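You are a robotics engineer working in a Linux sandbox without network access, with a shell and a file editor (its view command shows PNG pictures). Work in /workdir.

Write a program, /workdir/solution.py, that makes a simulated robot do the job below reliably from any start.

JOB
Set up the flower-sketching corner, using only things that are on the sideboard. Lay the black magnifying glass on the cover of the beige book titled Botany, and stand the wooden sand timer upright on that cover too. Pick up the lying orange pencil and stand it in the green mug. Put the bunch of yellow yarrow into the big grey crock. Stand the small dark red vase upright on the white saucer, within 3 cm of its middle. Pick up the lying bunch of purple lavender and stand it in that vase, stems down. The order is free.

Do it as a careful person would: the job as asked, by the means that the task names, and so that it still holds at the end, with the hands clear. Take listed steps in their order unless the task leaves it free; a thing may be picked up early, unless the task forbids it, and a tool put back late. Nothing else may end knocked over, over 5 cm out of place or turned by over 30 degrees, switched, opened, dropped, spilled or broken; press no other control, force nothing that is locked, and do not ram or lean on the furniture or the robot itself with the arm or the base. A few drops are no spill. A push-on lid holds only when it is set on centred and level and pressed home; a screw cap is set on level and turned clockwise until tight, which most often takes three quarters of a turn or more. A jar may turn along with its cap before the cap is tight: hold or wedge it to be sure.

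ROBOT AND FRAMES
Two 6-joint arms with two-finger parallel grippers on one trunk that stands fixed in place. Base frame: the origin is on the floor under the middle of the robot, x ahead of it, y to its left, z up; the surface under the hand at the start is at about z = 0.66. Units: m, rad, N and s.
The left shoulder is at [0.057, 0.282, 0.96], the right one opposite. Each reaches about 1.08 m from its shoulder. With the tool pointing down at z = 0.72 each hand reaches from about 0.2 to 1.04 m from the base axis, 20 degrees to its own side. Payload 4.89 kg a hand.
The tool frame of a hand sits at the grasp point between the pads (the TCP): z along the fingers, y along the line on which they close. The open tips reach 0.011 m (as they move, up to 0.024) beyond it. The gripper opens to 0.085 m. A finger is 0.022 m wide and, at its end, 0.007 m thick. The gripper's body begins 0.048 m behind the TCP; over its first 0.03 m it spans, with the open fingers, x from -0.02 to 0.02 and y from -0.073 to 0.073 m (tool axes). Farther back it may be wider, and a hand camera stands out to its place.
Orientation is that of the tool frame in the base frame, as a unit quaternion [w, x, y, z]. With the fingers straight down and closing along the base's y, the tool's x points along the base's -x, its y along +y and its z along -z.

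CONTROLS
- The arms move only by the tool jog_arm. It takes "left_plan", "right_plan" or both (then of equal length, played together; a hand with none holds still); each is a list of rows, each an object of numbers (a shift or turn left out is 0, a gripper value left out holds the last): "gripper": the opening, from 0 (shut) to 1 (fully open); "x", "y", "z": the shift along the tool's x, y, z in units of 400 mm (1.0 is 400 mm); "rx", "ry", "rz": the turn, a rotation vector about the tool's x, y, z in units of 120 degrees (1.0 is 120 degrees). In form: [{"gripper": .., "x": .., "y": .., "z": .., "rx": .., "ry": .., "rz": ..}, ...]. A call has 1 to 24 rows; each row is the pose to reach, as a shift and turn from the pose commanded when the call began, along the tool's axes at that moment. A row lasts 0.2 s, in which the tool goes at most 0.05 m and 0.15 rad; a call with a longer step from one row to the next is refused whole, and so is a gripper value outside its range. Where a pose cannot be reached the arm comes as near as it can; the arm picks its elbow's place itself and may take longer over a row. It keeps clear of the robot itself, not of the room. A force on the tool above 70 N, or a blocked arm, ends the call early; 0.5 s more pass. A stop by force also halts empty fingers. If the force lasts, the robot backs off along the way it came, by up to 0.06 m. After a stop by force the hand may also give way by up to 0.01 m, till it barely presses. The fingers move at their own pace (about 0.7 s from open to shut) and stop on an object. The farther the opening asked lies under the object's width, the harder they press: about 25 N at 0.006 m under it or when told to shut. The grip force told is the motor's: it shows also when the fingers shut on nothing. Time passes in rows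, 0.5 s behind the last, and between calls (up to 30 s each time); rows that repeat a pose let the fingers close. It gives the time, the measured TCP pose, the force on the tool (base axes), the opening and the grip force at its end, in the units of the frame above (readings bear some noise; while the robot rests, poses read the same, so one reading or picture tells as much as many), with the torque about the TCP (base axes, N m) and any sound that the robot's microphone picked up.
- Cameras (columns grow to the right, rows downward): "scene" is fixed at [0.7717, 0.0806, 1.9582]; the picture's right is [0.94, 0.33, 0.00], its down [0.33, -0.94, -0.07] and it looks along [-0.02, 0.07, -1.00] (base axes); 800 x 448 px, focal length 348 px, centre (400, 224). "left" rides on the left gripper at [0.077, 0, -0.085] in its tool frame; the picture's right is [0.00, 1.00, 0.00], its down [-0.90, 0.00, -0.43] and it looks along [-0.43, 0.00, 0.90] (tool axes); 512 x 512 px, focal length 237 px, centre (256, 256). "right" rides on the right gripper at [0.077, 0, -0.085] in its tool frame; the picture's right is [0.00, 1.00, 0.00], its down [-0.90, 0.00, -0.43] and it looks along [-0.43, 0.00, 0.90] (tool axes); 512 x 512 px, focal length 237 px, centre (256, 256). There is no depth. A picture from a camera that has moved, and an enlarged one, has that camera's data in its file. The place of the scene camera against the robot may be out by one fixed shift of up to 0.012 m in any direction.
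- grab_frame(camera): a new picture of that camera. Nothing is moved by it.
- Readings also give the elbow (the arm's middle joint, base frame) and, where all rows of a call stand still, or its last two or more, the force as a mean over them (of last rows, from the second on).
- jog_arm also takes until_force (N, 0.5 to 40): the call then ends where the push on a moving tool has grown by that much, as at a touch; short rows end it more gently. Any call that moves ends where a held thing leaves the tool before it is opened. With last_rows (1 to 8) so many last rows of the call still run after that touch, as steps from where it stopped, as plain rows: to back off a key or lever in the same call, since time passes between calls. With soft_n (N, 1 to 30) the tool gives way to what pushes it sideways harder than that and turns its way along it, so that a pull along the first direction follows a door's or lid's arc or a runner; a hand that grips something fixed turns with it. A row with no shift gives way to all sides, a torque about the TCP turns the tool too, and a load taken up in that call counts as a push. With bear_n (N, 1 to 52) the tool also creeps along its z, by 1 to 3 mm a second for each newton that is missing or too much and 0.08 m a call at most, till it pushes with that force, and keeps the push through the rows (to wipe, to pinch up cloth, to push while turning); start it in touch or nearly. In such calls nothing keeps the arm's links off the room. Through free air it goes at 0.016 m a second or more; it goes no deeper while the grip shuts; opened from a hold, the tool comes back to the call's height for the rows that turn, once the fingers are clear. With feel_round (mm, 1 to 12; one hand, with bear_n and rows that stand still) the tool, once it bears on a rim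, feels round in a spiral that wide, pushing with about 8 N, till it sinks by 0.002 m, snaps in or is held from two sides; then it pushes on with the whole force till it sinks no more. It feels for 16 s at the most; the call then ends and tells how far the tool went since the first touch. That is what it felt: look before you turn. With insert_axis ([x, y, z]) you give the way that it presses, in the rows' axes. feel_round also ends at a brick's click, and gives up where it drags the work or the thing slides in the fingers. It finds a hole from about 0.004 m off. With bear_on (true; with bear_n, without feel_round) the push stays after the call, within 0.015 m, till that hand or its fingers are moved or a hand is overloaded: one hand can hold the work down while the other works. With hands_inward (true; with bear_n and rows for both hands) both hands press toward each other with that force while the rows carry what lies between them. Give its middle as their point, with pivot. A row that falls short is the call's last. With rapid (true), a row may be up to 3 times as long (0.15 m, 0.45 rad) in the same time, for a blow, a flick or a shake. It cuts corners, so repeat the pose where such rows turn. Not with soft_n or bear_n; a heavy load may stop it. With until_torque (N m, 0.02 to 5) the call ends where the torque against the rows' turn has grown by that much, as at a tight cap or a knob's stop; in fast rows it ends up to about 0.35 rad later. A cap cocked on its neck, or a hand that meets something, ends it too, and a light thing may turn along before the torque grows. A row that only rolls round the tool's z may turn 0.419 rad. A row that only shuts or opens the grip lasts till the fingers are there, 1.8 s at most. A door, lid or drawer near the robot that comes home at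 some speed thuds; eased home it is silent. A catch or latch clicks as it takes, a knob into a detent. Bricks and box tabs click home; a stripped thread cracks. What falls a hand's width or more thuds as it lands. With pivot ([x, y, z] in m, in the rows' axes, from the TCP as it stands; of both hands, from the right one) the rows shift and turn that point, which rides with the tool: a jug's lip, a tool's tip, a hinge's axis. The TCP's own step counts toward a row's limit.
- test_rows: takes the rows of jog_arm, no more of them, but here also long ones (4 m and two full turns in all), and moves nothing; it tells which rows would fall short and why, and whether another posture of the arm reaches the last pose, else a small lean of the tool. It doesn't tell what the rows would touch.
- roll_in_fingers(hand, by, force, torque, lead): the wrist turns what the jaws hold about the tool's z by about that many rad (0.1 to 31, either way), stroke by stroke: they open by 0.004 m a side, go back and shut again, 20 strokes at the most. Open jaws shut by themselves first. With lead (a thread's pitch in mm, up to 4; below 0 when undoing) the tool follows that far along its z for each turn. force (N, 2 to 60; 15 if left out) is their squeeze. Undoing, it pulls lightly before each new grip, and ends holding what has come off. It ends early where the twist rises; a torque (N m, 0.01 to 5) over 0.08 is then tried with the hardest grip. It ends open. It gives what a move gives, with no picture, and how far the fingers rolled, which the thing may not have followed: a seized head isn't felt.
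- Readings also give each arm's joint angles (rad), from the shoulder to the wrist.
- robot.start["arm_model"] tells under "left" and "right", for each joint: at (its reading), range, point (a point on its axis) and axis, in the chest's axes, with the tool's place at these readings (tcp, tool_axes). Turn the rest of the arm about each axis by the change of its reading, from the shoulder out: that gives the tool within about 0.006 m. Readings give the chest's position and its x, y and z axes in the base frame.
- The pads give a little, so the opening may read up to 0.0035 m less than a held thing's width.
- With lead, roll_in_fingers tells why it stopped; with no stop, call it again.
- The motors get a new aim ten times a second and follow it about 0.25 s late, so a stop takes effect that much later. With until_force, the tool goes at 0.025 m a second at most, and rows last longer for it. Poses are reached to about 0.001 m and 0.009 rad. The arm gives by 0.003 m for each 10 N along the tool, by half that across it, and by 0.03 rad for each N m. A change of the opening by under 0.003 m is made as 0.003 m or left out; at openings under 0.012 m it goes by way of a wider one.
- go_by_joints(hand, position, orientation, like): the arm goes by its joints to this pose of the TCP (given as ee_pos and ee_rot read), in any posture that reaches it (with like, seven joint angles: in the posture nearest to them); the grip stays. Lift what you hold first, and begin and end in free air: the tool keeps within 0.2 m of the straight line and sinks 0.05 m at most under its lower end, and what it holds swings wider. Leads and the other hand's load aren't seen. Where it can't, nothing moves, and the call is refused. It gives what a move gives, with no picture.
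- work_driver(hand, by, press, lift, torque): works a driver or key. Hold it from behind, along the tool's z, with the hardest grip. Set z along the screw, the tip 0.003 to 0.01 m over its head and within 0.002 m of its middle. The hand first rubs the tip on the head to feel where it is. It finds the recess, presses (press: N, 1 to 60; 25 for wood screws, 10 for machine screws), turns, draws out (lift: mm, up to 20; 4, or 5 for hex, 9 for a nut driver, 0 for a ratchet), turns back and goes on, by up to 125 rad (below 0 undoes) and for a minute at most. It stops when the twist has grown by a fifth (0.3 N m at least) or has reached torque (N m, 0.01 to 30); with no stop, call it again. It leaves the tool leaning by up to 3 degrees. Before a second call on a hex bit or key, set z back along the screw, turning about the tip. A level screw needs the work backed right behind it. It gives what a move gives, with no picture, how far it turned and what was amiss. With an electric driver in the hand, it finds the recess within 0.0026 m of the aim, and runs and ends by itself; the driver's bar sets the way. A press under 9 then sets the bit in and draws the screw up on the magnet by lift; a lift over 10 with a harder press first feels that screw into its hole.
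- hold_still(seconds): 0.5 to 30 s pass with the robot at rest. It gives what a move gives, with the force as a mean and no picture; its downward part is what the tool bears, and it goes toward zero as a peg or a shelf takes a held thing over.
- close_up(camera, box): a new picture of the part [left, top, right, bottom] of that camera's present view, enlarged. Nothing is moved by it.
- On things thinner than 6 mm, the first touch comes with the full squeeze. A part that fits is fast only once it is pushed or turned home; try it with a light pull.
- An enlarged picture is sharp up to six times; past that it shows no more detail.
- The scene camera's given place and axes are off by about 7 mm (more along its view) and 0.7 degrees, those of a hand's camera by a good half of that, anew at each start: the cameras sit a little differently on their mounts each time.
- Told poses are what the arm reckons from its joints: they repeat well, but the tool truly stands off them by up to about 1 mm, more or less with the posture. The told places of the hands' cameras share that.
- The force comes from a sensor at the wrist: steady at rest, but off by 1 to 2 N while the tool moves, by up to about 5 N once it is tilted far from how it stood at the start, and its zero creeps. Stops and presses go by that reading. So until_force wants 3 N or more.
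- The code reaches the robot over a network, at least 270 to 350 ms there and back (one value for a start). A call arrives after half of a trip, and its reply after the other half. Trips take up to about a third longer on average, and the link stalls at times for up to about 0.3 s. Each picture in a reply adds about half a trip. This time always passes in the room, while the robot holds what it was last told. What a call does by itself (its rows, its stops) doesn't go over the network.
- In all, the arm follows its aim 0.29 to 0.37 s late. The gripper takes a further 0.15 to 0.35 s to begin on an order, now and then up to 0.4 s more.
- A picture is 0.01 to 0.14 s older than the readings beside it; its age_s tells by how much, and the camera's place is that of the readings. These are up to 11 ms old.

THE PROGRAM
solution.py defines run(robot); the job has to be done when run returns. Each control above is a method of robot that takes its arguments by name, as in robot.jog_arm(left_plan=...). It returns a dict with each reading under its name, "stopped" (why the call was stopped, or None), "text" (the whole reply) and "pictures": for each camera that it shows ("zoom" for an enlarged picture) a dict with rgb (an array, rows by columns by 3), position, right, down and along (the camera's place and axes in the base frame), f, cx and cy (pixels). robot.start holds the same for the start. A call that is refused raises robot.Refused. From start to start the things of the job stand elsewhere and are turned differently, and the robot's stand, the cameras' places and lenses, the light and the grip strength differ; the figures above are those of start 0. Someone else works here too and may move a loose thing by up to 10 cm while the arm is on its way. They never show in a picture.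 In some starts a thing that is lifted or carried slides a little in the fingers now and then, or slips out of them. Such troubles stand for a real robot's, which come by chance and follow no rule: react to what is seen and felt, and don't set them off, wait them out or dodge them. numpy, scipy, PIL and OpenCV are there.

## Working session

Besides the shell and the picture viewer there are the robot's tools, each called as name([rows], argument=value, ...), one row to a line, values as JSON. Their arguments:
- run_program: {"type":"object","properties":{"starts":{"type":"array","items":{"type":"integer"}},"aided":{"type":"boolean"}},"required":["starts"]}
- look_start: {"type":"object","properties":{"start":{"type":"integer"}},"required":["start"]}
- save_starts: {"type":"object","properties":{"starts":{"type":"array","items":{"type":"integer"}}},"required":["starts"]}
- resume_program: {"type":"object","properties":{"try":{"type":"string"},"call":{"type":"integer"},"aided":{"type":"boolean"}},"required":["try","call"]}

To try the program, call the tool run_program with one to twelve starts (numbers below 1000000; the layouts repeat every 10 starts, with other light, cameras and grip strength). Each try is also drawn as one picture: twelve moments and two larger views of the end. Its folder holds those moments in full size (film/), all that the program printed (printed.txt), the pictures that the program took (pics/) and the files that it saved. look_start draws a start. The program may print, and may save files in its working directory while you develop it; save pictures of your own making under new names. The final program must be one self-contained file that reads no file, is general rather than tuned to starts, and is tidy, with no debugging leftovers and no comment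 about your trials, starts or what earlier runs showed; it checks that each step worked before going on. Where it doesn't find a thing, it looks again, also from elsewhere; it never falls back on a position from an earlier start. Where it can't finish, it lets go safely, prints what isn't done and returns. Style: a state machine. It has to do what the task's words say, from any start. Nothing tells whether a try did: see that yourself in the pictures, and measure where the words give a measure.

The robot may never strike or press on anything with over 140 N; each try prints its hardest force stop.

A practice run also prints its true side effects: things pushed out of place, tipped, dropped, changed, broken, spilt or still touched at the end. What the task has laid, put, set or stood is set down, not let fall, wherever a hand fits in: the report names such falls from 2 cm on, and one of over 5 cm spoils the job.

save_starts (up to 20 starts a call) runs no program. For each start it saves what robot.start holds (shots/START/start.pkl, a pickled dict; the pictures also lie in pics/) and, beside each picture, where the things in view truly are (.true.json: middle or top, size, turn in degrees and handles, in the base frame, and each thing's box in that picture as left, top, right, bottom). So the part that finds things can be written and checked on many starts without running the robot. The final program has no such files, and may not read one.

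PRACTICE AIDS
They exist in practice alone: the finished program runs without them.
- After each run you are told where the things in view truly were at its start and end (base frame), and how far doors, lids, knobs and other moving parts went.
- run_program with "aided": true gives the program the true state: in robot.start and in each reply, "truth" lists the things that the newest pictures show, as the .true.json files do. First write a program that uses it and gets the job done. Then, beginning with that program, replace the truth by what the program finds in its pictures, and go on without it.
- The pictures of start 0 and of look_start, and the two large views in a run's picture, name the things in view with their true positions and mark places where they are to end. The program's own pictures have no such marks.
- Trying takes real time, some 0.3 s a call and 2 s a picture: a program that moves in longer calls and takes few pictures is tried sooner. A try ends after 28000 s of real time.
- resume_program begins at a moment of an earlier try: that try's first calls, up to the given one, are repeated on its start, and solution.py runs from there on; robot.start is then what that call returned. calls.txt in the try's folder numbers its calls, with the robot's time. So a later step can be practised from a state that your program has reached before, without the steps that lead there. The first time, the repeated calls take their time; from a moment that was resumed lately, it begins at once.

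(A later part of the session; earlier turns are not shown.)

```bash
cd /workdir; ls; wc -l src/* dev/*; cat src/00_head.py src/10_kin.py
```

```text
dev
pics
runs
shots
solution.py
src
start0
      93 src/00_head.py
     132 src/10_kin.py
     193 src/20_plan.py
     223 src/30_view.py
      61 src/35_things.py
     115 src/50_rig.py
     224 src/60_grasp.py
     296 src/70_job.py
      18 dev/aided.py
      17 dev/b1.py
      16 dev/b2.py
      38 dev/base0.py
      12 dev/beam.py
    1337 dev/core.py
      24 dev/dv.py
      42 dev/exp.py
      85 dev/explore_lib.py
       4 dev/job.sh
      22 dev/kin.py
      47 dev/log.py
       9 dev/lst.py
   14970 dev/m0.png
   14554 dev/m3.png
   14535 dev/m6.png
   15359 dev/m9.png
       2 dev/mk.sh
      48 dev/mock.py
      19 dev/mont.py
   12387 dev/o.png
   10869 dev/o2.png
      28 dev/ortho.py
      19 dev/t1.py
      14 dev/t2.py
      28 dev/t3.py
       9 dev/t4.py
      19 dev/truth.py
   85868 total
"""Sets up the flower-sketching corner on the sideboard."""
from dataclasses import dataclass, field, replace
from enum import Enum

import cv2
import numpy as np
from scipy import ndimage
from scipy.optimize import least_squares
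from scipy.spatial.transform import Rotation

UP = np.array([0.0, 0.0, 1.0])
ARMS = ("left", "right")


class Setback(Exception):
    """A step did not work as planned; the state machine decides what follows."""


def other(arm):
    return ARMS[1 - ARMS.index(arm)]


# ---------------------------------------------------------------- geometry

def unit(v):
    v = np.asarray(v, float)
    return v / np.linalg.norm(v, axis=-1, keepdims=True)


def heading(angle):
    return np.array([np.cos(angle), np.sin(angle), 0.0])


def azimuth(v):
    return float(np.arctan2(v[1], v[0]))


def at_height(point, z):
    return np.array([point[0], point[1], z])


def gap(a, b):
    """Horizontal distance of two points."""
    return float(np.hypot(a[0] - b[0], a[1] - b[1]))


def turn(rotvec):
    return Rotation.from_rotvec(rotvec).as_matrix()


def turn_between(a, b):
    """The shortest rotation that takes direction a to direction b."""
    axis = np.cross(a, b)
    sine = np.linalg.norm(axis)
    return np.eye(3) if sine < 1e-9 else turn(axis / sine * np.arctan2(sine, np.dot(a, b)))


def axes(z, x_hint):
    """A rotation with this z axis whose x axis is as near to the hint as can be."""
    z = unit(z)
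    x = unit(x_hint - z * np.dot(x_hint, z))
    return np.column_stack([x, np.cross(z, x), z])


@dataclass(frozen=True)
class Pose:
    p: np.ndarray
    R: np.ndarray

    def __matmul__(self, other):
        return Pose(self.p + self.R @ other.p, self.R @ other.R)

    def inverse(self):
        return Pose(-self.R.T @ self.p, self.R.T)

    def apply(self, points):
        return np.asarray(points) @ self.R.T + self.p

    def shifted(self, by):
        return Pose(self.p + by, self.R)

    def backed(self, by):
        return self.shifted(-by * self.R[:, 2])

    def line_to(self, other, step=0.01, angle=0.05):
        """Evenly spaced poses on the straight way to the other pose, without this one."""
        spin = Rotation.from_matrix(self.R.T @ other.R).as_rotvec()
        count = int(max(np.linalg.norm(other.p - self.p) / step, np.linalg.norm(spin) / angle)) + 1
        parts = np.arange(1, count + 1) / count
        turns = turn(parts[:, None] * spin)
        return [Pose(self.p + k * (other.p - self.p), self.R @ r) for k, r in zip(parts, turns)]


# ---------------------------------------------------------------- the arms

SIDE = {"left": 1.0, "right": -1.0}
UPPER_ARM, FOREARM, WRIST_OFFSET, WRIST_LINK, TOOL_LENGTH = 0.425, 0.392, 0.134, 0.1, 0.242
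JOINT_LOW = np.array([-2.92, -1.60, 0.25, -1.11, -2.92, -3.02])
JOINT_HIGH = np.array([2.92, 1.90, 2.80, 4.72, 2.92, 3.02])
WRIST_BEND = 0.22           # the least distance of the fifth joint from its singular angles
FULL_OPENING = 0.085


def shoulder(arm):
    return np.array([0.06, 0.42 * SIDE[arm], 0.96])


def arm_chain(arm, q):
    """Joint places and tool poses for rows of six joint angles."""
    q, side = np.atleast_2d(q), SIDE[arm]
    swing = -side * q[:, 0]
    ahead = np.column_stack([np.cos(swing), np.sin(swing), np.zeros(len(q))])
    inward = -side * np.cross(UP, ahead)
    cos, sin = (lambda a: np.cos(a)[:, None]), (lambda a: np.sin(a)[:, None])
    elbow = shoulder(arm) + UPPER_ARM * (ahead * sin(q[:, 1]) + UP * cos(q[:, 1]))
    bend = q[:, 1] + q[:, 2]
    forearm_end = elbow + FOREARM * (ahead * sin(bend) + UP * cos(bend))
    link = ahead * cos(bend - q[:, 3]) - UP * sin(bend - q[:, 3])
    wrist = forearm_end + WRIST_OFFSET * inward + WRIST_LINK * link
    z = inward * cos(q[:, 4]) + side * np.cross(link, inward) * sin(q[:, 4])
    x = -link * cos(q[:, 5]) + side * np.cross(z, link) * sin(q[:, 5])
    return dict(inward=inward, elbow=elbow, forearm_end=forearm_end, link=link, wrist=wrist,
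                p=wrist + TOOL_LENGTH * z, R=np.stack([x, np.cross(z, x), z], axis=2))


def tool_poses(arm, q):
    chain = arm_chain(arm, q)
    return [Pose(p, R) for p, R in zip(chain["p"], chain["R"])]


def joints_for(arm, poses, flip):
    """Joint angles for the poses in one of the two wrist postures; NaN rows are out of reach."""
    side = SIDE[arm]
    R = np.array([pose.R for pose in poses])
    x, z = R[:, :, 0], R[:, :, 2]
    reach = np.array([pose.p for pose in poses]) - TOOL_LENGTH * z - shoulder(arm)
    dot = lambda a, b: np.sum(a * b, axis=1)
    with np.errstate(invalid="ignore", divide="ignore"):
        out = np.sqrt(reach[:, 0] ** 2 + reach[:, 1] ** 2 - WRIST_OFFSET ** 2)
        swing = np.arctan2(reach[:, 1], reach[:, 0]) + np.arctan2(side * WRIST_OFFSET, out)
        ahead = np.column_stack([np.cos(swing), np.sin(swing), np.zeros(len(R))])
        inward = -side * np.cross(UP, ahead)
        q4 = flip * np.arccos(np.clip(dot(z, inward), -1, 1))
        link = side * np.cross(inward, z) / np.sin(q4)[:, None]
        far, high = out - WRIST_LINK * dot(link, ahead), reach[:, 2] - WRIST_LINK * link[:, 2]
        q2 = np.arccos((far ** 2 + high ** 2 - UPPER_ARM ** 2 - FOREARM ** 2) / (2 * UPPER_ARM * FOREARM))
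        q1 = np.arctan2(far, high) - np.arctan2(FOREARM * np.sin(q2), UPPER_ARM + FOREARM * np.cos(q2))
        q3 = (q1 + q2 + np.arctan2(link[:, 2], dot(link, ahead)) + 1.3) % (2 * np.pi) - 1.3
        q5 = np.arctan2(side * dot(x, np.cross(z, link)), -dot(x, link))
        q = np.column_stack([(-side * swing + np.pi) % (2 * np.pi) - np.pi, q1, q2, q3, q4, q5])
        good = np.all((q >= JOINT_LOW) & (q <= JOINT_HIGH), axis=1) & (np.abs(q4) > WRIST_BEND)
    q[~good] = np.nan
    return q


def joint_line(a, b, step=0.04):
    """Joint angles on the straight way from a to b, with both ends."""
    span = np.abs(b - a) @ np.array([1.0, 1.0, 0.8, 0.45, 0.4, 0.25])
    return np.linspace(a, b, int(max(span / step, np.abs(b - a).max() / 0.1)) + 2)


def finger_reach(opening):
    """How far the finger tips reach beyond the TCP."""
    return 0.024 - 0.013 * (opening / FULL_OPENING) ** 2


def finger_balls(opening):
    """Balls (x, y, z, radius) in the tool frame that cover the two pads."""
    tip, y = finger_reach(opening), opening / 2 + 0.004
    return np.array([(x, s * y, tip - back, 0.005) for s in (-1, 1) for x in (-0.0065, 0.0065)
                     for back in (0.005, 0.014, 0.024)])


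def hand_balls(opening):
    """Balls in the tool frame that cover the gripper behind its pads, and the camera."""
    tip, y, part = finger_reach(opening), opening / 2, opening / FULL_OPENING
    balls = [(0, 0, z, 0.041) for z in (-0.105, -0.125, -0.15)]
    balls += [(0, -0.018, -0.078, 0.031), (0, 0.018, -0.078, 0.031)]
    balls += [(0.05, 0, -0.105, 0.018), (0.085, 0, -0.1, 0.031)]
    for s in (-1, 1):
        balls += [(0, s * (y + 0.008), tip - 0.033, 0.014), (0, s * (y + 0.012), tip - 0.046, 0.018),
                  (0, s * (0.034 + 0.022 * part), -0.043 - 0.008 * part, 0.019),
                  (0, s * (0.046 + 0.009 * part), -0.066 - 0.006 * part, 0.02), (0, s * 0.04, -0.085, 0.02)]
    return np.array(balls)


def link_balls(arm, chain):
    """Centres and radii of balls that cover the links: first the upper arm and forearm, then the wrist."""
    inward, elbow, end, wrist = chain["inward"], chain["elbow"], chain["forearm_end"], chain["wrist"]
    base, link, z = shoulder(arm) + 0 * elbow, chain["link"], chain["R"][:, :, 2]
    rods = [(base - 0.1 * UP, base + 0.02 * UP, 0.068, 3), (base + 0.06 * inward, base + 0.15 * inward, 0.066, 2),
            (base + 0.138 * inward, elbow + 0.138 * inward, 0.055, 8), (elbow, elbow + 0.15 * inward, 0.066, 4),
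            (elbow, end, 0.046, 9), (end - 0.025 * inward, end + 0.13 * inward, 0.047, 4),
            (wrist - 0.125 * link, wrist, 0.047, 4), (wrist - 0.025 * z, wrist + 0.06 * z, 0.047, 3)]
    centres = [a + k * (b - a) for a, b, _, n in rods for k in np.linspace(0, 1, n)]
    return np.stack(centres, axis=1), np.concatenate([[r] * n for _, _, r, n in rods])


def arm_balls(arm, q, opening=FULL_OPENING):
    """Centres and radii of balls that cover a whole arm in one posture."""
    chain = arm_chain(arm, q)
    centres, radii = link_balls(arm, chain)
    hand = np.vstack([finger_balls(opening) + [0, 0, 0, 0.004], hand_balls(opening)])
    return np.vstack([centres[0], hand[:, :3] @ chain["R"][0].T + chain["p"][0]]), np.concatenate([radii, hand[:, 3]])


def blocked(eyes, targets, centres, radii):
    """For each line of sight, whether one of the balls lies on it."""
    eyes, targets = np.broadcast_arrays(np.atleast_2d(eyes), np.atleast_2d(targets))
    line, offset = (targets - eyes)[:, None], centres - eyes[:, None]
    part = np.clip((offset * line).sum(axis=2) / (line ** 2).sum(axis=2), 0, 1)
    return (np.linalg.norm(offset - part[..., None] * line, axis=2) < radii).any(axis=1)


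BASE_BALLS, INNER_BALLS, MID_BALLS = 5, 17, 26      # where the base, the upper arm and the forearm end in that list


def beam_distance(points):
    """Distance from the robot's cross beam, its column and its mast."""
    out = np.abs(points - [0.005, 0.0, 0.765]) - [0.148, 0.558, 0.035]
    beam = np.linalg.norm(np.maximum(out, 0), axis=-1) + np.minimum(out.max(axis=-1), 0)
    column = np.maximum(np.hypot(points[..., 0], points[..., 1]) - 0.12, points[..., 2] - 0.76)
    return np.minimum(np.minimum(beam, column), np.hypot(points[..., 0] + 0.1, points[..., 1]) - 0.035)
```

```bash
cd /workdir; cat src/20_plan.py src/30_view.py src/35_things.py
```

```text
# ---------------------------------------------------------------- free space

@dataclass
class Board:
    """The sideboard's top: a point on its back edge, the way to the wall, and its extent."""
    origin: np.ndarray
    inward: np.ndarray
    depth: float
    ends: tuple
    z: float

    @property
    def along(self):
        return np.cross(UP, self.inward)

    def local(self, points):
        offset = np.asarray(points)[..., :2] - self.origin[:2]
        return offset @ self.along[:2], offset @ self.inward[:2]

    def point(self, u, v, height=0.0):
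        return at_height(self.origin + u * self.along + v * self.inward, self.z + height)

    def covers(self, points, border=0.0):
        u, v = self.local(points)
        return (u > self.ends[0] + border) & (u < self.ends[1] - border) & (v > border - self.depth) & (v < -border)


WALL_GAP = 0.024            # between the sideboard's back edge and the wall


class Space:
    """Tells how much room one arm, with what it holds, has in given postures.

    Obstacles are upright tubes (x, y, inner radius, outer radius, top); solid ones have a negative inner radius.
    """

    def __init__(self, board, tubes, arm, other_q, opening, load=None):
        self.board, self.arm = board, arm
        self.tubes = np.reshape(tubes, (-1, 5))
        fingers, hand = finger_balls(opening), hand_balls(opening)
        load = np.zeros((0, 4)) if load is None else load
        self.tool = np.vstack([hand, fingers, load])
        self.body = len(hand)
        chain, spread = arm_chain(other(arm), other_q), hand_balls(FULL_OPENING)
        centres, radii = link_balls(other(arm), chain)
        spread = np.vstack([spread[:7], (0, -0.045, -0.03, 0.05), (0, 0.045, -0.03, 0.05)])
        self.other = np.vstack([centres[0], spread[:, :3] @ chain["R"][0].T + chain["p"][0]])
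        self.other_radii = np.concatenate([radii, spread[:, 3]])

    def _room(self, centres, radii):
        """Each ball's distance from the wall and the things on the sideboard."""
        room = WALL_GAP - self.board.local(centres)[1] - radii
        if len(self.tubes):
            x, y, inner, outer, top = self.tubes.T
            low = centres[..., 2] - radii < top.max() + 0.06
            near = centres[low]
            out = np.hypot(near[:, :1] - x, near[:, 1:2] - y)
            aside, above = np.maximum(out - outer, inner - out), near[:, 2:] - top
            distance = np.hypot(np.maximum(aside, 0), np.maximum(above, 0)) + np.minimum(np.maximum(aside, above), 0)
            room[low] = np.minimum(room[low], distance.min(axis=1) - np.broadcast_to(radii, low.shape)[low])
        return room

    @staticmethod
    def _apart(a, a_radii, b, b_radii):
        square = (a ** 2).sum(-1)[..., None] + (b ** 2).sum(-1)[..., None, :] - 2 * a @ np.swapaxes(b, -1, -2)
        return (np.sqrt(np.maximum(square, 0)) - a_radii[:, None] - b_radii).min(axis=(-1, -2))

    def hand_room(self, p, R, touching=False):
        """Room of the hand alone. When touching, the pads and the load may meet the top."""
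        centres, radii = np.einsum("nij,mj->nmi", R, self.tool[:, :3]) + p[:, None], self.tool[:, 3]
        height = centres[..., 2] - radii - self.board.z
        height = height[:, :self.body] + 0.006 if touching else height
        room = np.minimum(self._room(centres, radii), beam_distance(centres) - radii - 0.01)
        return np.minimum(room.min(axis=1), height.min(axis=1)), centres

    def room(self, q, touching=False):
        """The least distance from anything, for each row of joint angles."""
        q = np.atleast_2d(q)
        valid = ~np.isnan(q).any(axis=1)
        result = np.full(len(q), -1.0)
        if not valid.any():
            return result
        chain = arm_chain(self.arm, q[valid])
        room, tool = self.hand_room(chain["p"], chain["R"], touching)
        links, radii = link_balls(self.arm, chain)
        moving, sizes = links[:, BASE_BALLS:], radii[BASE_BALLS:]
        outer = np.concatenate([links[:, MID_BALLS + 4:], tool], axis=1)
        outer_radii = np.concatenate([radii[MID_BALLS + 4:], self.tool[:, 3]])
        result[valid] = np.min([
            room, self._room(moving, sizes).min(axis=1) - 0.008,
            (moving[..., 2] - sizes).min(axis=1) - self.board.z - 0.01,
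            (beam_distance(moving) - sizes).min(axis=1) - 0.01,
            self._apart(outer, outer_radii, links[:, :INNER_BALLS], radii[:INNER_BALLS]) - 0.005,
            self._apart(tool, self.tool[:, 3], links[:, INNER_BALLS:MID_BALLS], radii[INNER_BALLS:MID_BALLS]),
            self._apart(moving, sizes, self.other, self.other_radii) - 0.025,
            self._apart(tool, self.tool[:, 3], self.other, self.other_radii) - 0.025], axis=0)
        return result

    def track(self, poses, flip, touching=False):
        """Joint angles along the poses and the least room on the way; no room where a joint would jump."""
        q = joints_for(self.arm, poses, flip)
        if np.isnan(q).any() or (len(q) > 1 and np.abs(np.diff(q, axis=0)).max() > 0.35):
            return q, -1.0
        return q, float(self.room(q, touching).min())

    def route(self, start, goal, rng, upright=None, margin=0.02):
        """Corners of a free way in joint space, or None. Upright is a tool direction that has to keep pointing up."""
        ends = np.array([start, goal])
        end_room = self.room(ends) - 0.002
        end_points = arm_chain(self.arm, ends)["p"]

        def free(a, b):
            q = joint_line(a, b, 0.025)
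            chain = arm_chain(self.arm, q)
            away = np.linalg.norm(chain["p"][:, None] - end_points, axis=2)
            needed = np.minimum(margin, (end_room + 0.2 * np.maximum(away - 0.02, 0)).min(axis=1))
            if upright is not None and (chain["R"] @ upright)[:, 2].min() < 0.96:
                return False
            if a[4] * b[4] < 0 and not flip_allowed(chain["p"]):
                return False
            if not self._over_board(chain["p"]).all():
                return False
            return all((self.room(q[k::4]) >= needed[k::4]).all() for k in range(min(4, len(q))))

        if free(start, goal):
            return [start, goal]
        trees = [[(start, None)], [(goal, None)]]
        for attempt in range(260):
            via = self._sample(ends, attempt, rng, upright)
            if via is None or self.room(via)[0] < margin:
                continue
            joined = [self._connect(tree, via, free) for tree in trees]
            if all(joined):
                return shortened(branch(trees[0])[::-1] + branch(trees[1])[1:], free)
        return None

    def _over_board(self, points):
        """Keeps the hand away from the parts of the room that were not looked at."""
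        u, v = self.board.local(points)
        near = (u > self.board.ends[0] - 0.05) & (u < self.board.ends[1] - 0.1) & (v > -self.board.depth - 0.15)
        return (near | (points[:, 2] > 1.05) | (np.hypot(points[:, 0], points[:, 1]) < 0.62)) & (points[:, 0] > 0.1)

    def _sample(self, ends, attempt, rng, upright):
        """A posture to try as a corner: first straight above the ends, then ever farther afield."""
        if attempt < 6:
            q = ends[attempt % 2]
            pose = tool_poses(self.arm, q)[0]
            pose = pose.shifted((0.07 * UP - 0.03 * self.board.inward) * (1 + attempt // 2))
        elif upright is not None or attempt % 3 == 0:
            q = ends[rng.integers(2)]
            a, b = arm_chain(self.arm, ends)["p"]
            place = a + rng.random() * (b - a) + rng.normal(0, 0.07, 3) + rng.uniform(0, 0.2) * UP
            pose = Pose(place, turn(UP * rng.normal(0, 0.8)) @ tool_poses(self.arm, q)[0].R)
        else:
            q = ends[0] + rng.random(6) * (ends[1] - ends[0]) + rng.normal(0, 0.2 + attempt / 500, 6)
            q = np.clip(q - [0, rng.uniform(0, 0.4), 0, 0, 0, 0], JOINT_LOW, JOINT_HIGH)
            same_posture = ends[0, 4] * ends[1, 4] > 0
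            return None if abs(q[4]) < 0.4 or (same_posture and q[4] * ends[0, 4] < 0) else q
        q = joints_for(self.arm, [pose], np.sign(q[4]))[0]
        return None if np.isnan(q).any() else q

    @staticmethod
    def _connect(tree, via, free):
        for node in sorted(tree, key=lambda node: np.abs(node[0] - via).sum())[:3]:
            if free(node[0], via):
                tree.append((via, node))
                return True
        return False


def flip_allowed(points):
    """A change of the wrist's posture has to keep the tool near the straight line and not let it sink."""
    straight = np.linspace(points[0], points[-1], len(points))
    return (np.linalg.norm(points - straight, axis=1).max() < 0.18
            and points[:, 2].min() > min(points[0, 2], points[-1, 2]) - 0.04)


def branch(tree):
    corners, node = [], tree[-1]
    while node:
        corners.append(node[0])
        node = node[1]
    return corners


def shortened(corners, free):
    kept, index = [corners[0]], 0
    while index < len(corners) - 1:
        index = next(k for k in range(len(corners) - 1, index, -1) if k == index + 1 or free(corners[index], corners[k]))
        kept.append(corners[index])
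    return kept


# ---------------------------------------------------------------- pictures

CAMERA_MOUNT = Pose(np.array([0.077, 0.0, -0.085]), axes([-0.4305, 0.0, 0.9026], np.array([0.0, 1.0, 0.0])))


@dataclass
class View:
    """A picture, the pose of its camera (x right, y down, z ahead) and how far each pixel's view is free."""
    camera: str
    rgb: np.ndarray
    pose: Pose
    f: float
    centre: np.ndarray
    free: np.ndarray = None

    @classmethod
    def of(cls, camera, picture):
        R = axes(picture["along"], np.asarray(picture["right"], float))
        return cls(camera, np.asarray(picture["rgb"], np.uint8), Pose(np.asarray(picture["position"], float), R),
                   float(picture["f"]), np.array([picture["cx"], picture["cy"]]) - 0.5)

    @property
    def size(self):
        return np.array(self.rgb.shape[1::-1])

    def pixels(self, points):
        local = (np.asarray(points) - self.pose.p) @ self.pose.R
        return self.centre + self.f * local[..., :2] / np.maximum(local[..., 2:], 1e-4)

    def rays(self, pixels):
        flat = (np.asarray(pixels, float) - self.centre) / self.f
        return np.concatenate([flat, np.ones_like(flat[..., :1])], axis=-1) @ self.pose.R.T

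    def on_plane(self, pixels, z):
        rays = self.rays(pixels)
        return self.pose.p + rays * (z - self.pose.p[2]) / np.minimum(rays[..., 2:], -1e-6)

    def grain(self, point):
        """The size of a pixel at that point."""
        return float((point - self.pose.p) @ self.pose.R[:, 2]) / self.f

    def corrected(self, error):
        return replace(self, pose=self.pose @ Pose(error[:3], turn(error[3:])))

    def hide(self, centres, radii):
        """Notes that these balls block the view."""
        rays = unit(self.rays(np.dstack(np.meshgrid(*(np.arange(1.5, n, 4) for n in self.size))))).astype(np.float32)
        offset = (centres - self.pose.p).astype(np.float32)
        limit = np.sum(offset ** 2, axis=1) - radii.astype(np.float32) ** 2
        along = rays @ offset[limit > 0].T
        free = np.where(along > np.sqrt(limit[limit > 0]), along, 100).min(axis=2, initial=100)
        free = cv2.resize(free, tuple(map(int, self.size)), interpolation=cv2.INTER_NEAREST)
        self.free = free if self.free is None else np.minimum(self.free, free)

    def sample(self, points, image=None):
        """The picture's values at an array (rows, columns, 3) of points, and which of the points are in sight."""
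        where = np.clip(self.pixels(points), -10, 5000).astype(np.float32)
        image = self.rgb.astype(np.float32) if image is None else image
        values = cv2.remap(image, where, None, cv2.INTER_LINEAR, borderMode=cv2.BORDER_REPLICATE)
        offset = points - self.pose.p
        return values, cv2.remap(self.free, where, None, cv2.INTER_NEAREST) ** 2 > np.einsum("...k,...k", offset, offset)

    def flat(self, grid, z):
        """The picture as seen from straight above, true to scale at height z."""
        image = self.rgb.astype(np.float32)
        coarser = grid.step / max(self.grain(at_height(grid.middle, z)), 1e-4)
        if coarser > 1.4:
            image = cv2.GaussianBlur(image, (0, 0), 0.4 * min(coarser, 6))
        return self.sample(grid.points(z), image)


@dataclass
class Grid:
    """A level raster; its columns run along the direction `across`."""
    middle: np.ndarray
    half: tuple
    step: float
    across: np.ndarray = field(default_factory=lambda: heading(0.0))

    @property
    def shape(self):
        return tuple(2 * int(h / self.step) + 1 for h in self.half[::-1])

    def place(self, column, row, z):
        column, row = (np.asarray(k, float)[..., None] - n // 2 for k, n in zip((column, row), self.shape[::-1]))
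        return at_height(self.middle, z) + self.step * (column * self.across + row * np.cross(UP, self.across))

    def points(self, z):
        return self.place(*np.meshgrid(np.arange(self.shape[1]), np.arange(self.shape[0])), z)


def blur(image, sigma):
    return cv2.GaussianBlur(image.astype(np.float32), (0, 0), sigma)


def channels(rgb):
    return rgb[..., 0], rgb[..., 1], rgb[..., 2]


def ramp(values, low, high):
    """Rises from 0 at low to 1 at high."""
    return np.clip((values - low) / (high - low), 0, 1).astype(np.float32)


def saturation(rgb):
    return (rgb.max(axis=-1) - rgb.min(axis=-1)) / (rgb.max(axis=-1) + 4)


def yellowness(rgb):
    """0 for red, 1 for yellow, more for green; shade and white glare leave it unchanged."""
    r, g, b = channels(rgb)
    return np.clip((g - b) / np.maximum(r - b, 12), -1, 2)


def is_wood(rgb):
    r, g, _ = channels(rgb)
    return (saturation(rgb) > 0.52) & (r > 1.3 * g) & (r > 45) & (yellowness(rgb) > 0.1)


# ---------------------------------------------------------------- the sideboard and the cameras' mounts

SURFACE_HEIGHT = 0.66


def find_board(views, z):
    """Fits a rectangle to the wooden top; its far long side is the one at the wall."""
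    grid = Grid(np.array([0.45, 0.1, z]), (0.9, 1.3), 0.004)
    flats = [view.flat(grid, z) for view in views]
    wood = np.sum([is_wood(rgb) & seen for rgb, seen in flats], axis=0)
    rest = np.sum([~is_wood(rgb) & seen for rgb, seen in flats], axis=0)
    labels, count = ndimage.label(ndimage.binary_opening((wood > 0) & (wood >= 0.5 * rest), iterations=3))
    if count == 0:
        raise Setback("the sideboard is not in view")
    top = labels == 1 + np.argmax(np.bincount(labels.ravel())[1:])
    points = grid.points(z)
    bare = ndimage.binary_dilation((wood == 0) & (rest > 0), iterations=3)
    edge = points[top & ~ndimage.binary_erosion(top) & bare]
    angles = np.radians(np.arange(-89, 90, 0.25))
    counts = [np.bincount(np.maximum((edge @ heading(a) - 0.35) / 0.008, 0).astype(int), minlength=2)[1:] for a in angles]
    best = int(np.argmax([np.convolve(c, [1, 2, 1]).max() for c in counts]))
    inward = heading(angles[best])
    far = np.percentile(points[top] @ inward, 99) + 0.005
    for width in (0.025, 0.012, 0.007):
        line = edge[np.abs(edge @ inward - far) < width]
        if len(line) < 40:
            raise Setback("the sideboard's back edge is not in view")
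        normal = np.linalg.svd(line - line.mean(axis=0), full_matrices=False)[2][1]
        inward = unit(at_height(normal * np.sign(normal @ inward), 0))
        far = float(np.median(line @ inward))
    u, v = points[top] @ np.cross(UP, inward), points[top] @ inward - far
    rows = np.bincount((np.maximum(-v, 0) / 0.008).astype(int))
    depth = 0.008 * (1 + np.flatnonzero(rows > 0.45 * np.median(rows[:40]))[-1])
    ends = np.percentile(u, [0.1, 99.9]) + [-0.005, 0.005]
    return Board(at_height(inward * (far + 0.002), z), inward, depth, tuple(ends), z)


def board_grid(board, step, border=0.0):
    half = ((board.ends[1] - board.ends[0]) / 2 + border, board.depth / 2 + border)
    return Grid(board.point(np.mean(board.ends), -board.depth / 2), half, step, -board.along)


def wood_grain(view, grid, z):
    """The fine pattern of the top, and where there is nothing but that."""
    rgb, seen = view.flat(grid, z)
    tone = np.log(rgb[..., 1] + 20)
    sharp = np.linalg.norm(grid.points(z) - view.pose.p, axis=2) < 0.85
    plain = is_wood(blur(rgb, 1)) & (np.abs(blur(tone, 1) - blur(tone, 8)) < 0.25)
    return blur(tone, 1) - blur(tone, 5), ndimage.binary_erosion(seen & sharp & plain, iterations=4)


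def grain_matches(first, second, grid, z, reach):
    """Pairs of points at which two views show the same patch of grain, with the weight matrix of each pair."""
    (a, a_good), (b, b_good), half = first, second, 18
    usable = cv2.erode((a_good & b_good).astype(np.uint8), np.ones((2 * half + 1,) * 2), borderValue=0)
    found = []
    for row in range(half + reach, a.shape[0] - half - reach, 14):
        for column in range(half + reach, a.shape[1] - half - reach, 24):
            if not usable[row, column]:
                continue
            patch = a[row - half:row + half + 1, column - half:column + half + 1]
            area = b[row - half - reach:row + half + reach + 1, column - half - reach:column + half + reach + 1]
            score = cv2.matchTemplate(area, patch, cv2.TM_CCOEFF_NORMED)
            j, i = np.unravel_index(np.argmax(score[1:-1, 1:-1]), (2 * reach - 1,) * 2)
            peak = score[j:j + 3, i:i + 3]
            slope = np.array([peak[1, 2] - peak[1, 0], peak[2, 1] - peak[0, 1]]) / 2
            twist = (peak[0, 0] + peak[2, 2] - peak[0, 2] - peak[2, 0]) / 4
            bend = -np.array([[peak[1] @ [1, -2, 1], twist], [twist, peak[:, 1] @ [1, -2, 1]]])
            strength, direction = (part[..., -1] for part in np.linalg.eigh(bend))
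            shift = direction * (slope @ direction) / max(strength, 1e-6)
            if peak[1, 1] > 0.7 and np.linalg.norm(shift) < 0.8:
                to = np.array([column + i + 1 - reach, row + j + 1 - reach]) + shift
                normal = grid.place(*direction, 0) - grid.place(0, 0, 0)
                found.append((grid.place(column, row, z), grid.place(*to, z), unit(normal)))
    return np.reshape(found, (-1, 3, 3))


def calibrate(views, board):
    """Finds how each camera truly sits, and the top's height, such that the wood's grain agrees in all views."""
    cameras = sorted({view.camera for view in views})
    spread = np.concatenate([[0.015] * 3 + [0.015] * 3 if c == "scene" else [0.004] * 3 + [0.007] * 3 for c in cameras] + [[0.002]])
    state, grid = np.zeros(len(spread)), board_grid(board, 0.0015)

    def placed(x):
        return [view.corrected(x[6 * cameras.index(view.camera):][:6]) for view in views]

    def misfit(x):
        now, z = placed(x), board.z + x[-1]
        parts = [np.sum((now[i].on_plane(a, z) - now[j].on_plane(b, z)) * normal, axis=1) / 0.0007
                 for i, j, a, b, normal in pairs]
        return np.concatenate([part / (1 + part ** 2) ** 0.375 for part in parts] + [x / spread])

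    for reach in (14, 6, 3):
        now, z, pairs = placed(state), board.z + state[-1], []
        grains = [wood_grain(view, grid, z) for view in now]
        for i in range(len(views)):
            for j in range(i):
                found = grain_matches(grains[i], grains[j], grid, z, reach)
                if len(found):
                    pairs.append((i, j, now[i].pixels(found[:, 0]), now[j].pixels(found[:, 1]), found[:, 2]))
        state = least_squares(misfit, state, x_scale=spread, max_nfev=25).x
    return {camera: state[6 * k:6 * k + 6] for k, camera in enumerate(cameras)}, board.z + state[-1]


# ---------------------------------------------------------------- the things
# A standing thing's frame lies under its middle. A lying thing's frame lies on the top under its lower end (the
# magnifier's under its lens), with x along it. The book's frame lies in the middle of its cover, with y along it.

X_AXIS, Y_AXIS = heading(0.0), heading(np.pi / 2)
BOOK_SIZE, BOOK_TOP = np.array([0.171, 0.22]), 0.04
CROCK_HEIGHT, CROCK_RIM, CROCK_MOUTH, CROCK_FLOOR = 0.238, 0.091, 0.077, 0.013
MUG_HEIGHT, MUG_RIM, MUG_FLOOR = 0.095, 0.039, 0.007
VASE_HEIGHT, VASE_LIP, VASE_BELLY, VASE_FLOOR = 0.111, 0.0178, 0.034, 0.005
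TIMER_HEIGHT, TIMER_RADIUS = 0.081, 0.017
SAUCER_HEIGHT, SAUCER_RADIUS, SAUCER_FLOOR = 0.018, 0.06, 0.007
LENS_RADIUS, LENS_TO_END = 0.023, 0.081
LENGTH = {"pencil": 0.178, "lavender": 0.207, "yarrow": 0.21}
AXIS_HEIGHT = {"pencil": 0.0035, "lavender": 0.008, "yarrow": 0.012}

BODY = {name: np.array(balls, float) for name, balls in {
    "magnifier": [(*(0.018 * heading(a)[:2]), 0.004, 0.007) for a in np.arange(0, 6.2, 0.7)]
                 + [(x, 0, 0.004, 0.005) for x in np.arange(0.03, 0.08, 0.012)],
    "timer": [(0, 0, z, 0.02) for z in (0.018, 0.04, 0.063)],
    "vase": [(0, 0, 0.035, 0.035), (0, 0, 0.06, 0.026), (0, 0, 0.094, 0.02)],
    "pencil": [(x, 0, 0.0035, 0.0045) for x in np.linspace(0.004, 0.174, 12)],
    "lavender": [(x, 0, 0.008, 0.007) for x in (0.006, 0.02, 0.034, 0.048)]
                + [(x, 0, 0.012, 0.013) for x in (0.07, 0.09, 0.11, 0.13)]
                + [(x, y, 0.013, 0.014) for x in (0.155, 0.175, 0.195) for y in (-0.012, 0.012)],
    "yarrow": [(x, 0, 0.01, 0.008) for x in (0.007, 0.022, 0.037, 0.052)]
              + [(x, y * x, 0.016, 0.012) for x in (0.08, 0.11, 0.14, 0.165) for y in (-0.14, 0.14)]
              + [(0.193, y, 0.019, 0.018) for y in np.linspace(-0.041, 0.041, 5)],
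}.items()}

HOLDER = {"magnifier": "book", "timer": "book", "yarrow": "crock", "vase": "saucer", "lavender": "vase", "pencil": "mug"}
WORDS = {"magnifier": "the magnifying glass lies on the book", "timer": "the sand timer stands on the book",
         "yarrow": "the yarrow is in the crock", "vase": "the vase stands on the saucer",
         "lavender": "the lavender stands in the vase", "pencil": "the pencil stands in the mug"}


def tubes_of(name, pose):
    """Upright tubes (x, y, inner radius, outer radius, top) that cover a thing."""
    x, y, z = pose.p
    if name in BODY:
        return [(*c[:2], -1, r, c[2] + r) for c, r in zip(pose.apply(BODY[name][:, :3]), BODY[name][:, 3])]
    if name == "book":
        spots = pose.apply([(a, b, 0) for a in (-0.05, 0.05) for b in (-0.075, 0, 0.075)])
        return [(*spot[:2], -1, 0.06, z) for spot in spots]
    return {"crock": [(x, y, CROCK_MOUTH, 0.098, z + CROCK_HEIGHT)],
            "saucer": [(x, y, -1, SAUCER_RADIUS, z + SAUCER_HEIGHT)],
            "mug": [(x, y, MUG_RIM - 0.006, MUG_RIM + 0.002, z + MUG_HEIGHT)]
                   + [(*pose.apply([out, 0, 0])[:2], -1, 0.016, z + 0.085) for out in (0.052, 0.064)]}[name]


@dataclass
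class Scene:
    """What is known of the sideboard: where the things are, and tubes that cover whatever else lies on it."""
    board: Board
    things: dict = field(default_factory=dict)
    clutter: list = field(default_factory=list)

    def tubes(self, without=()):
        return self.clutter + [tube for name, pose in self.things.items() if name not in without
                               for tube in tubes_of(name, pose)]
```

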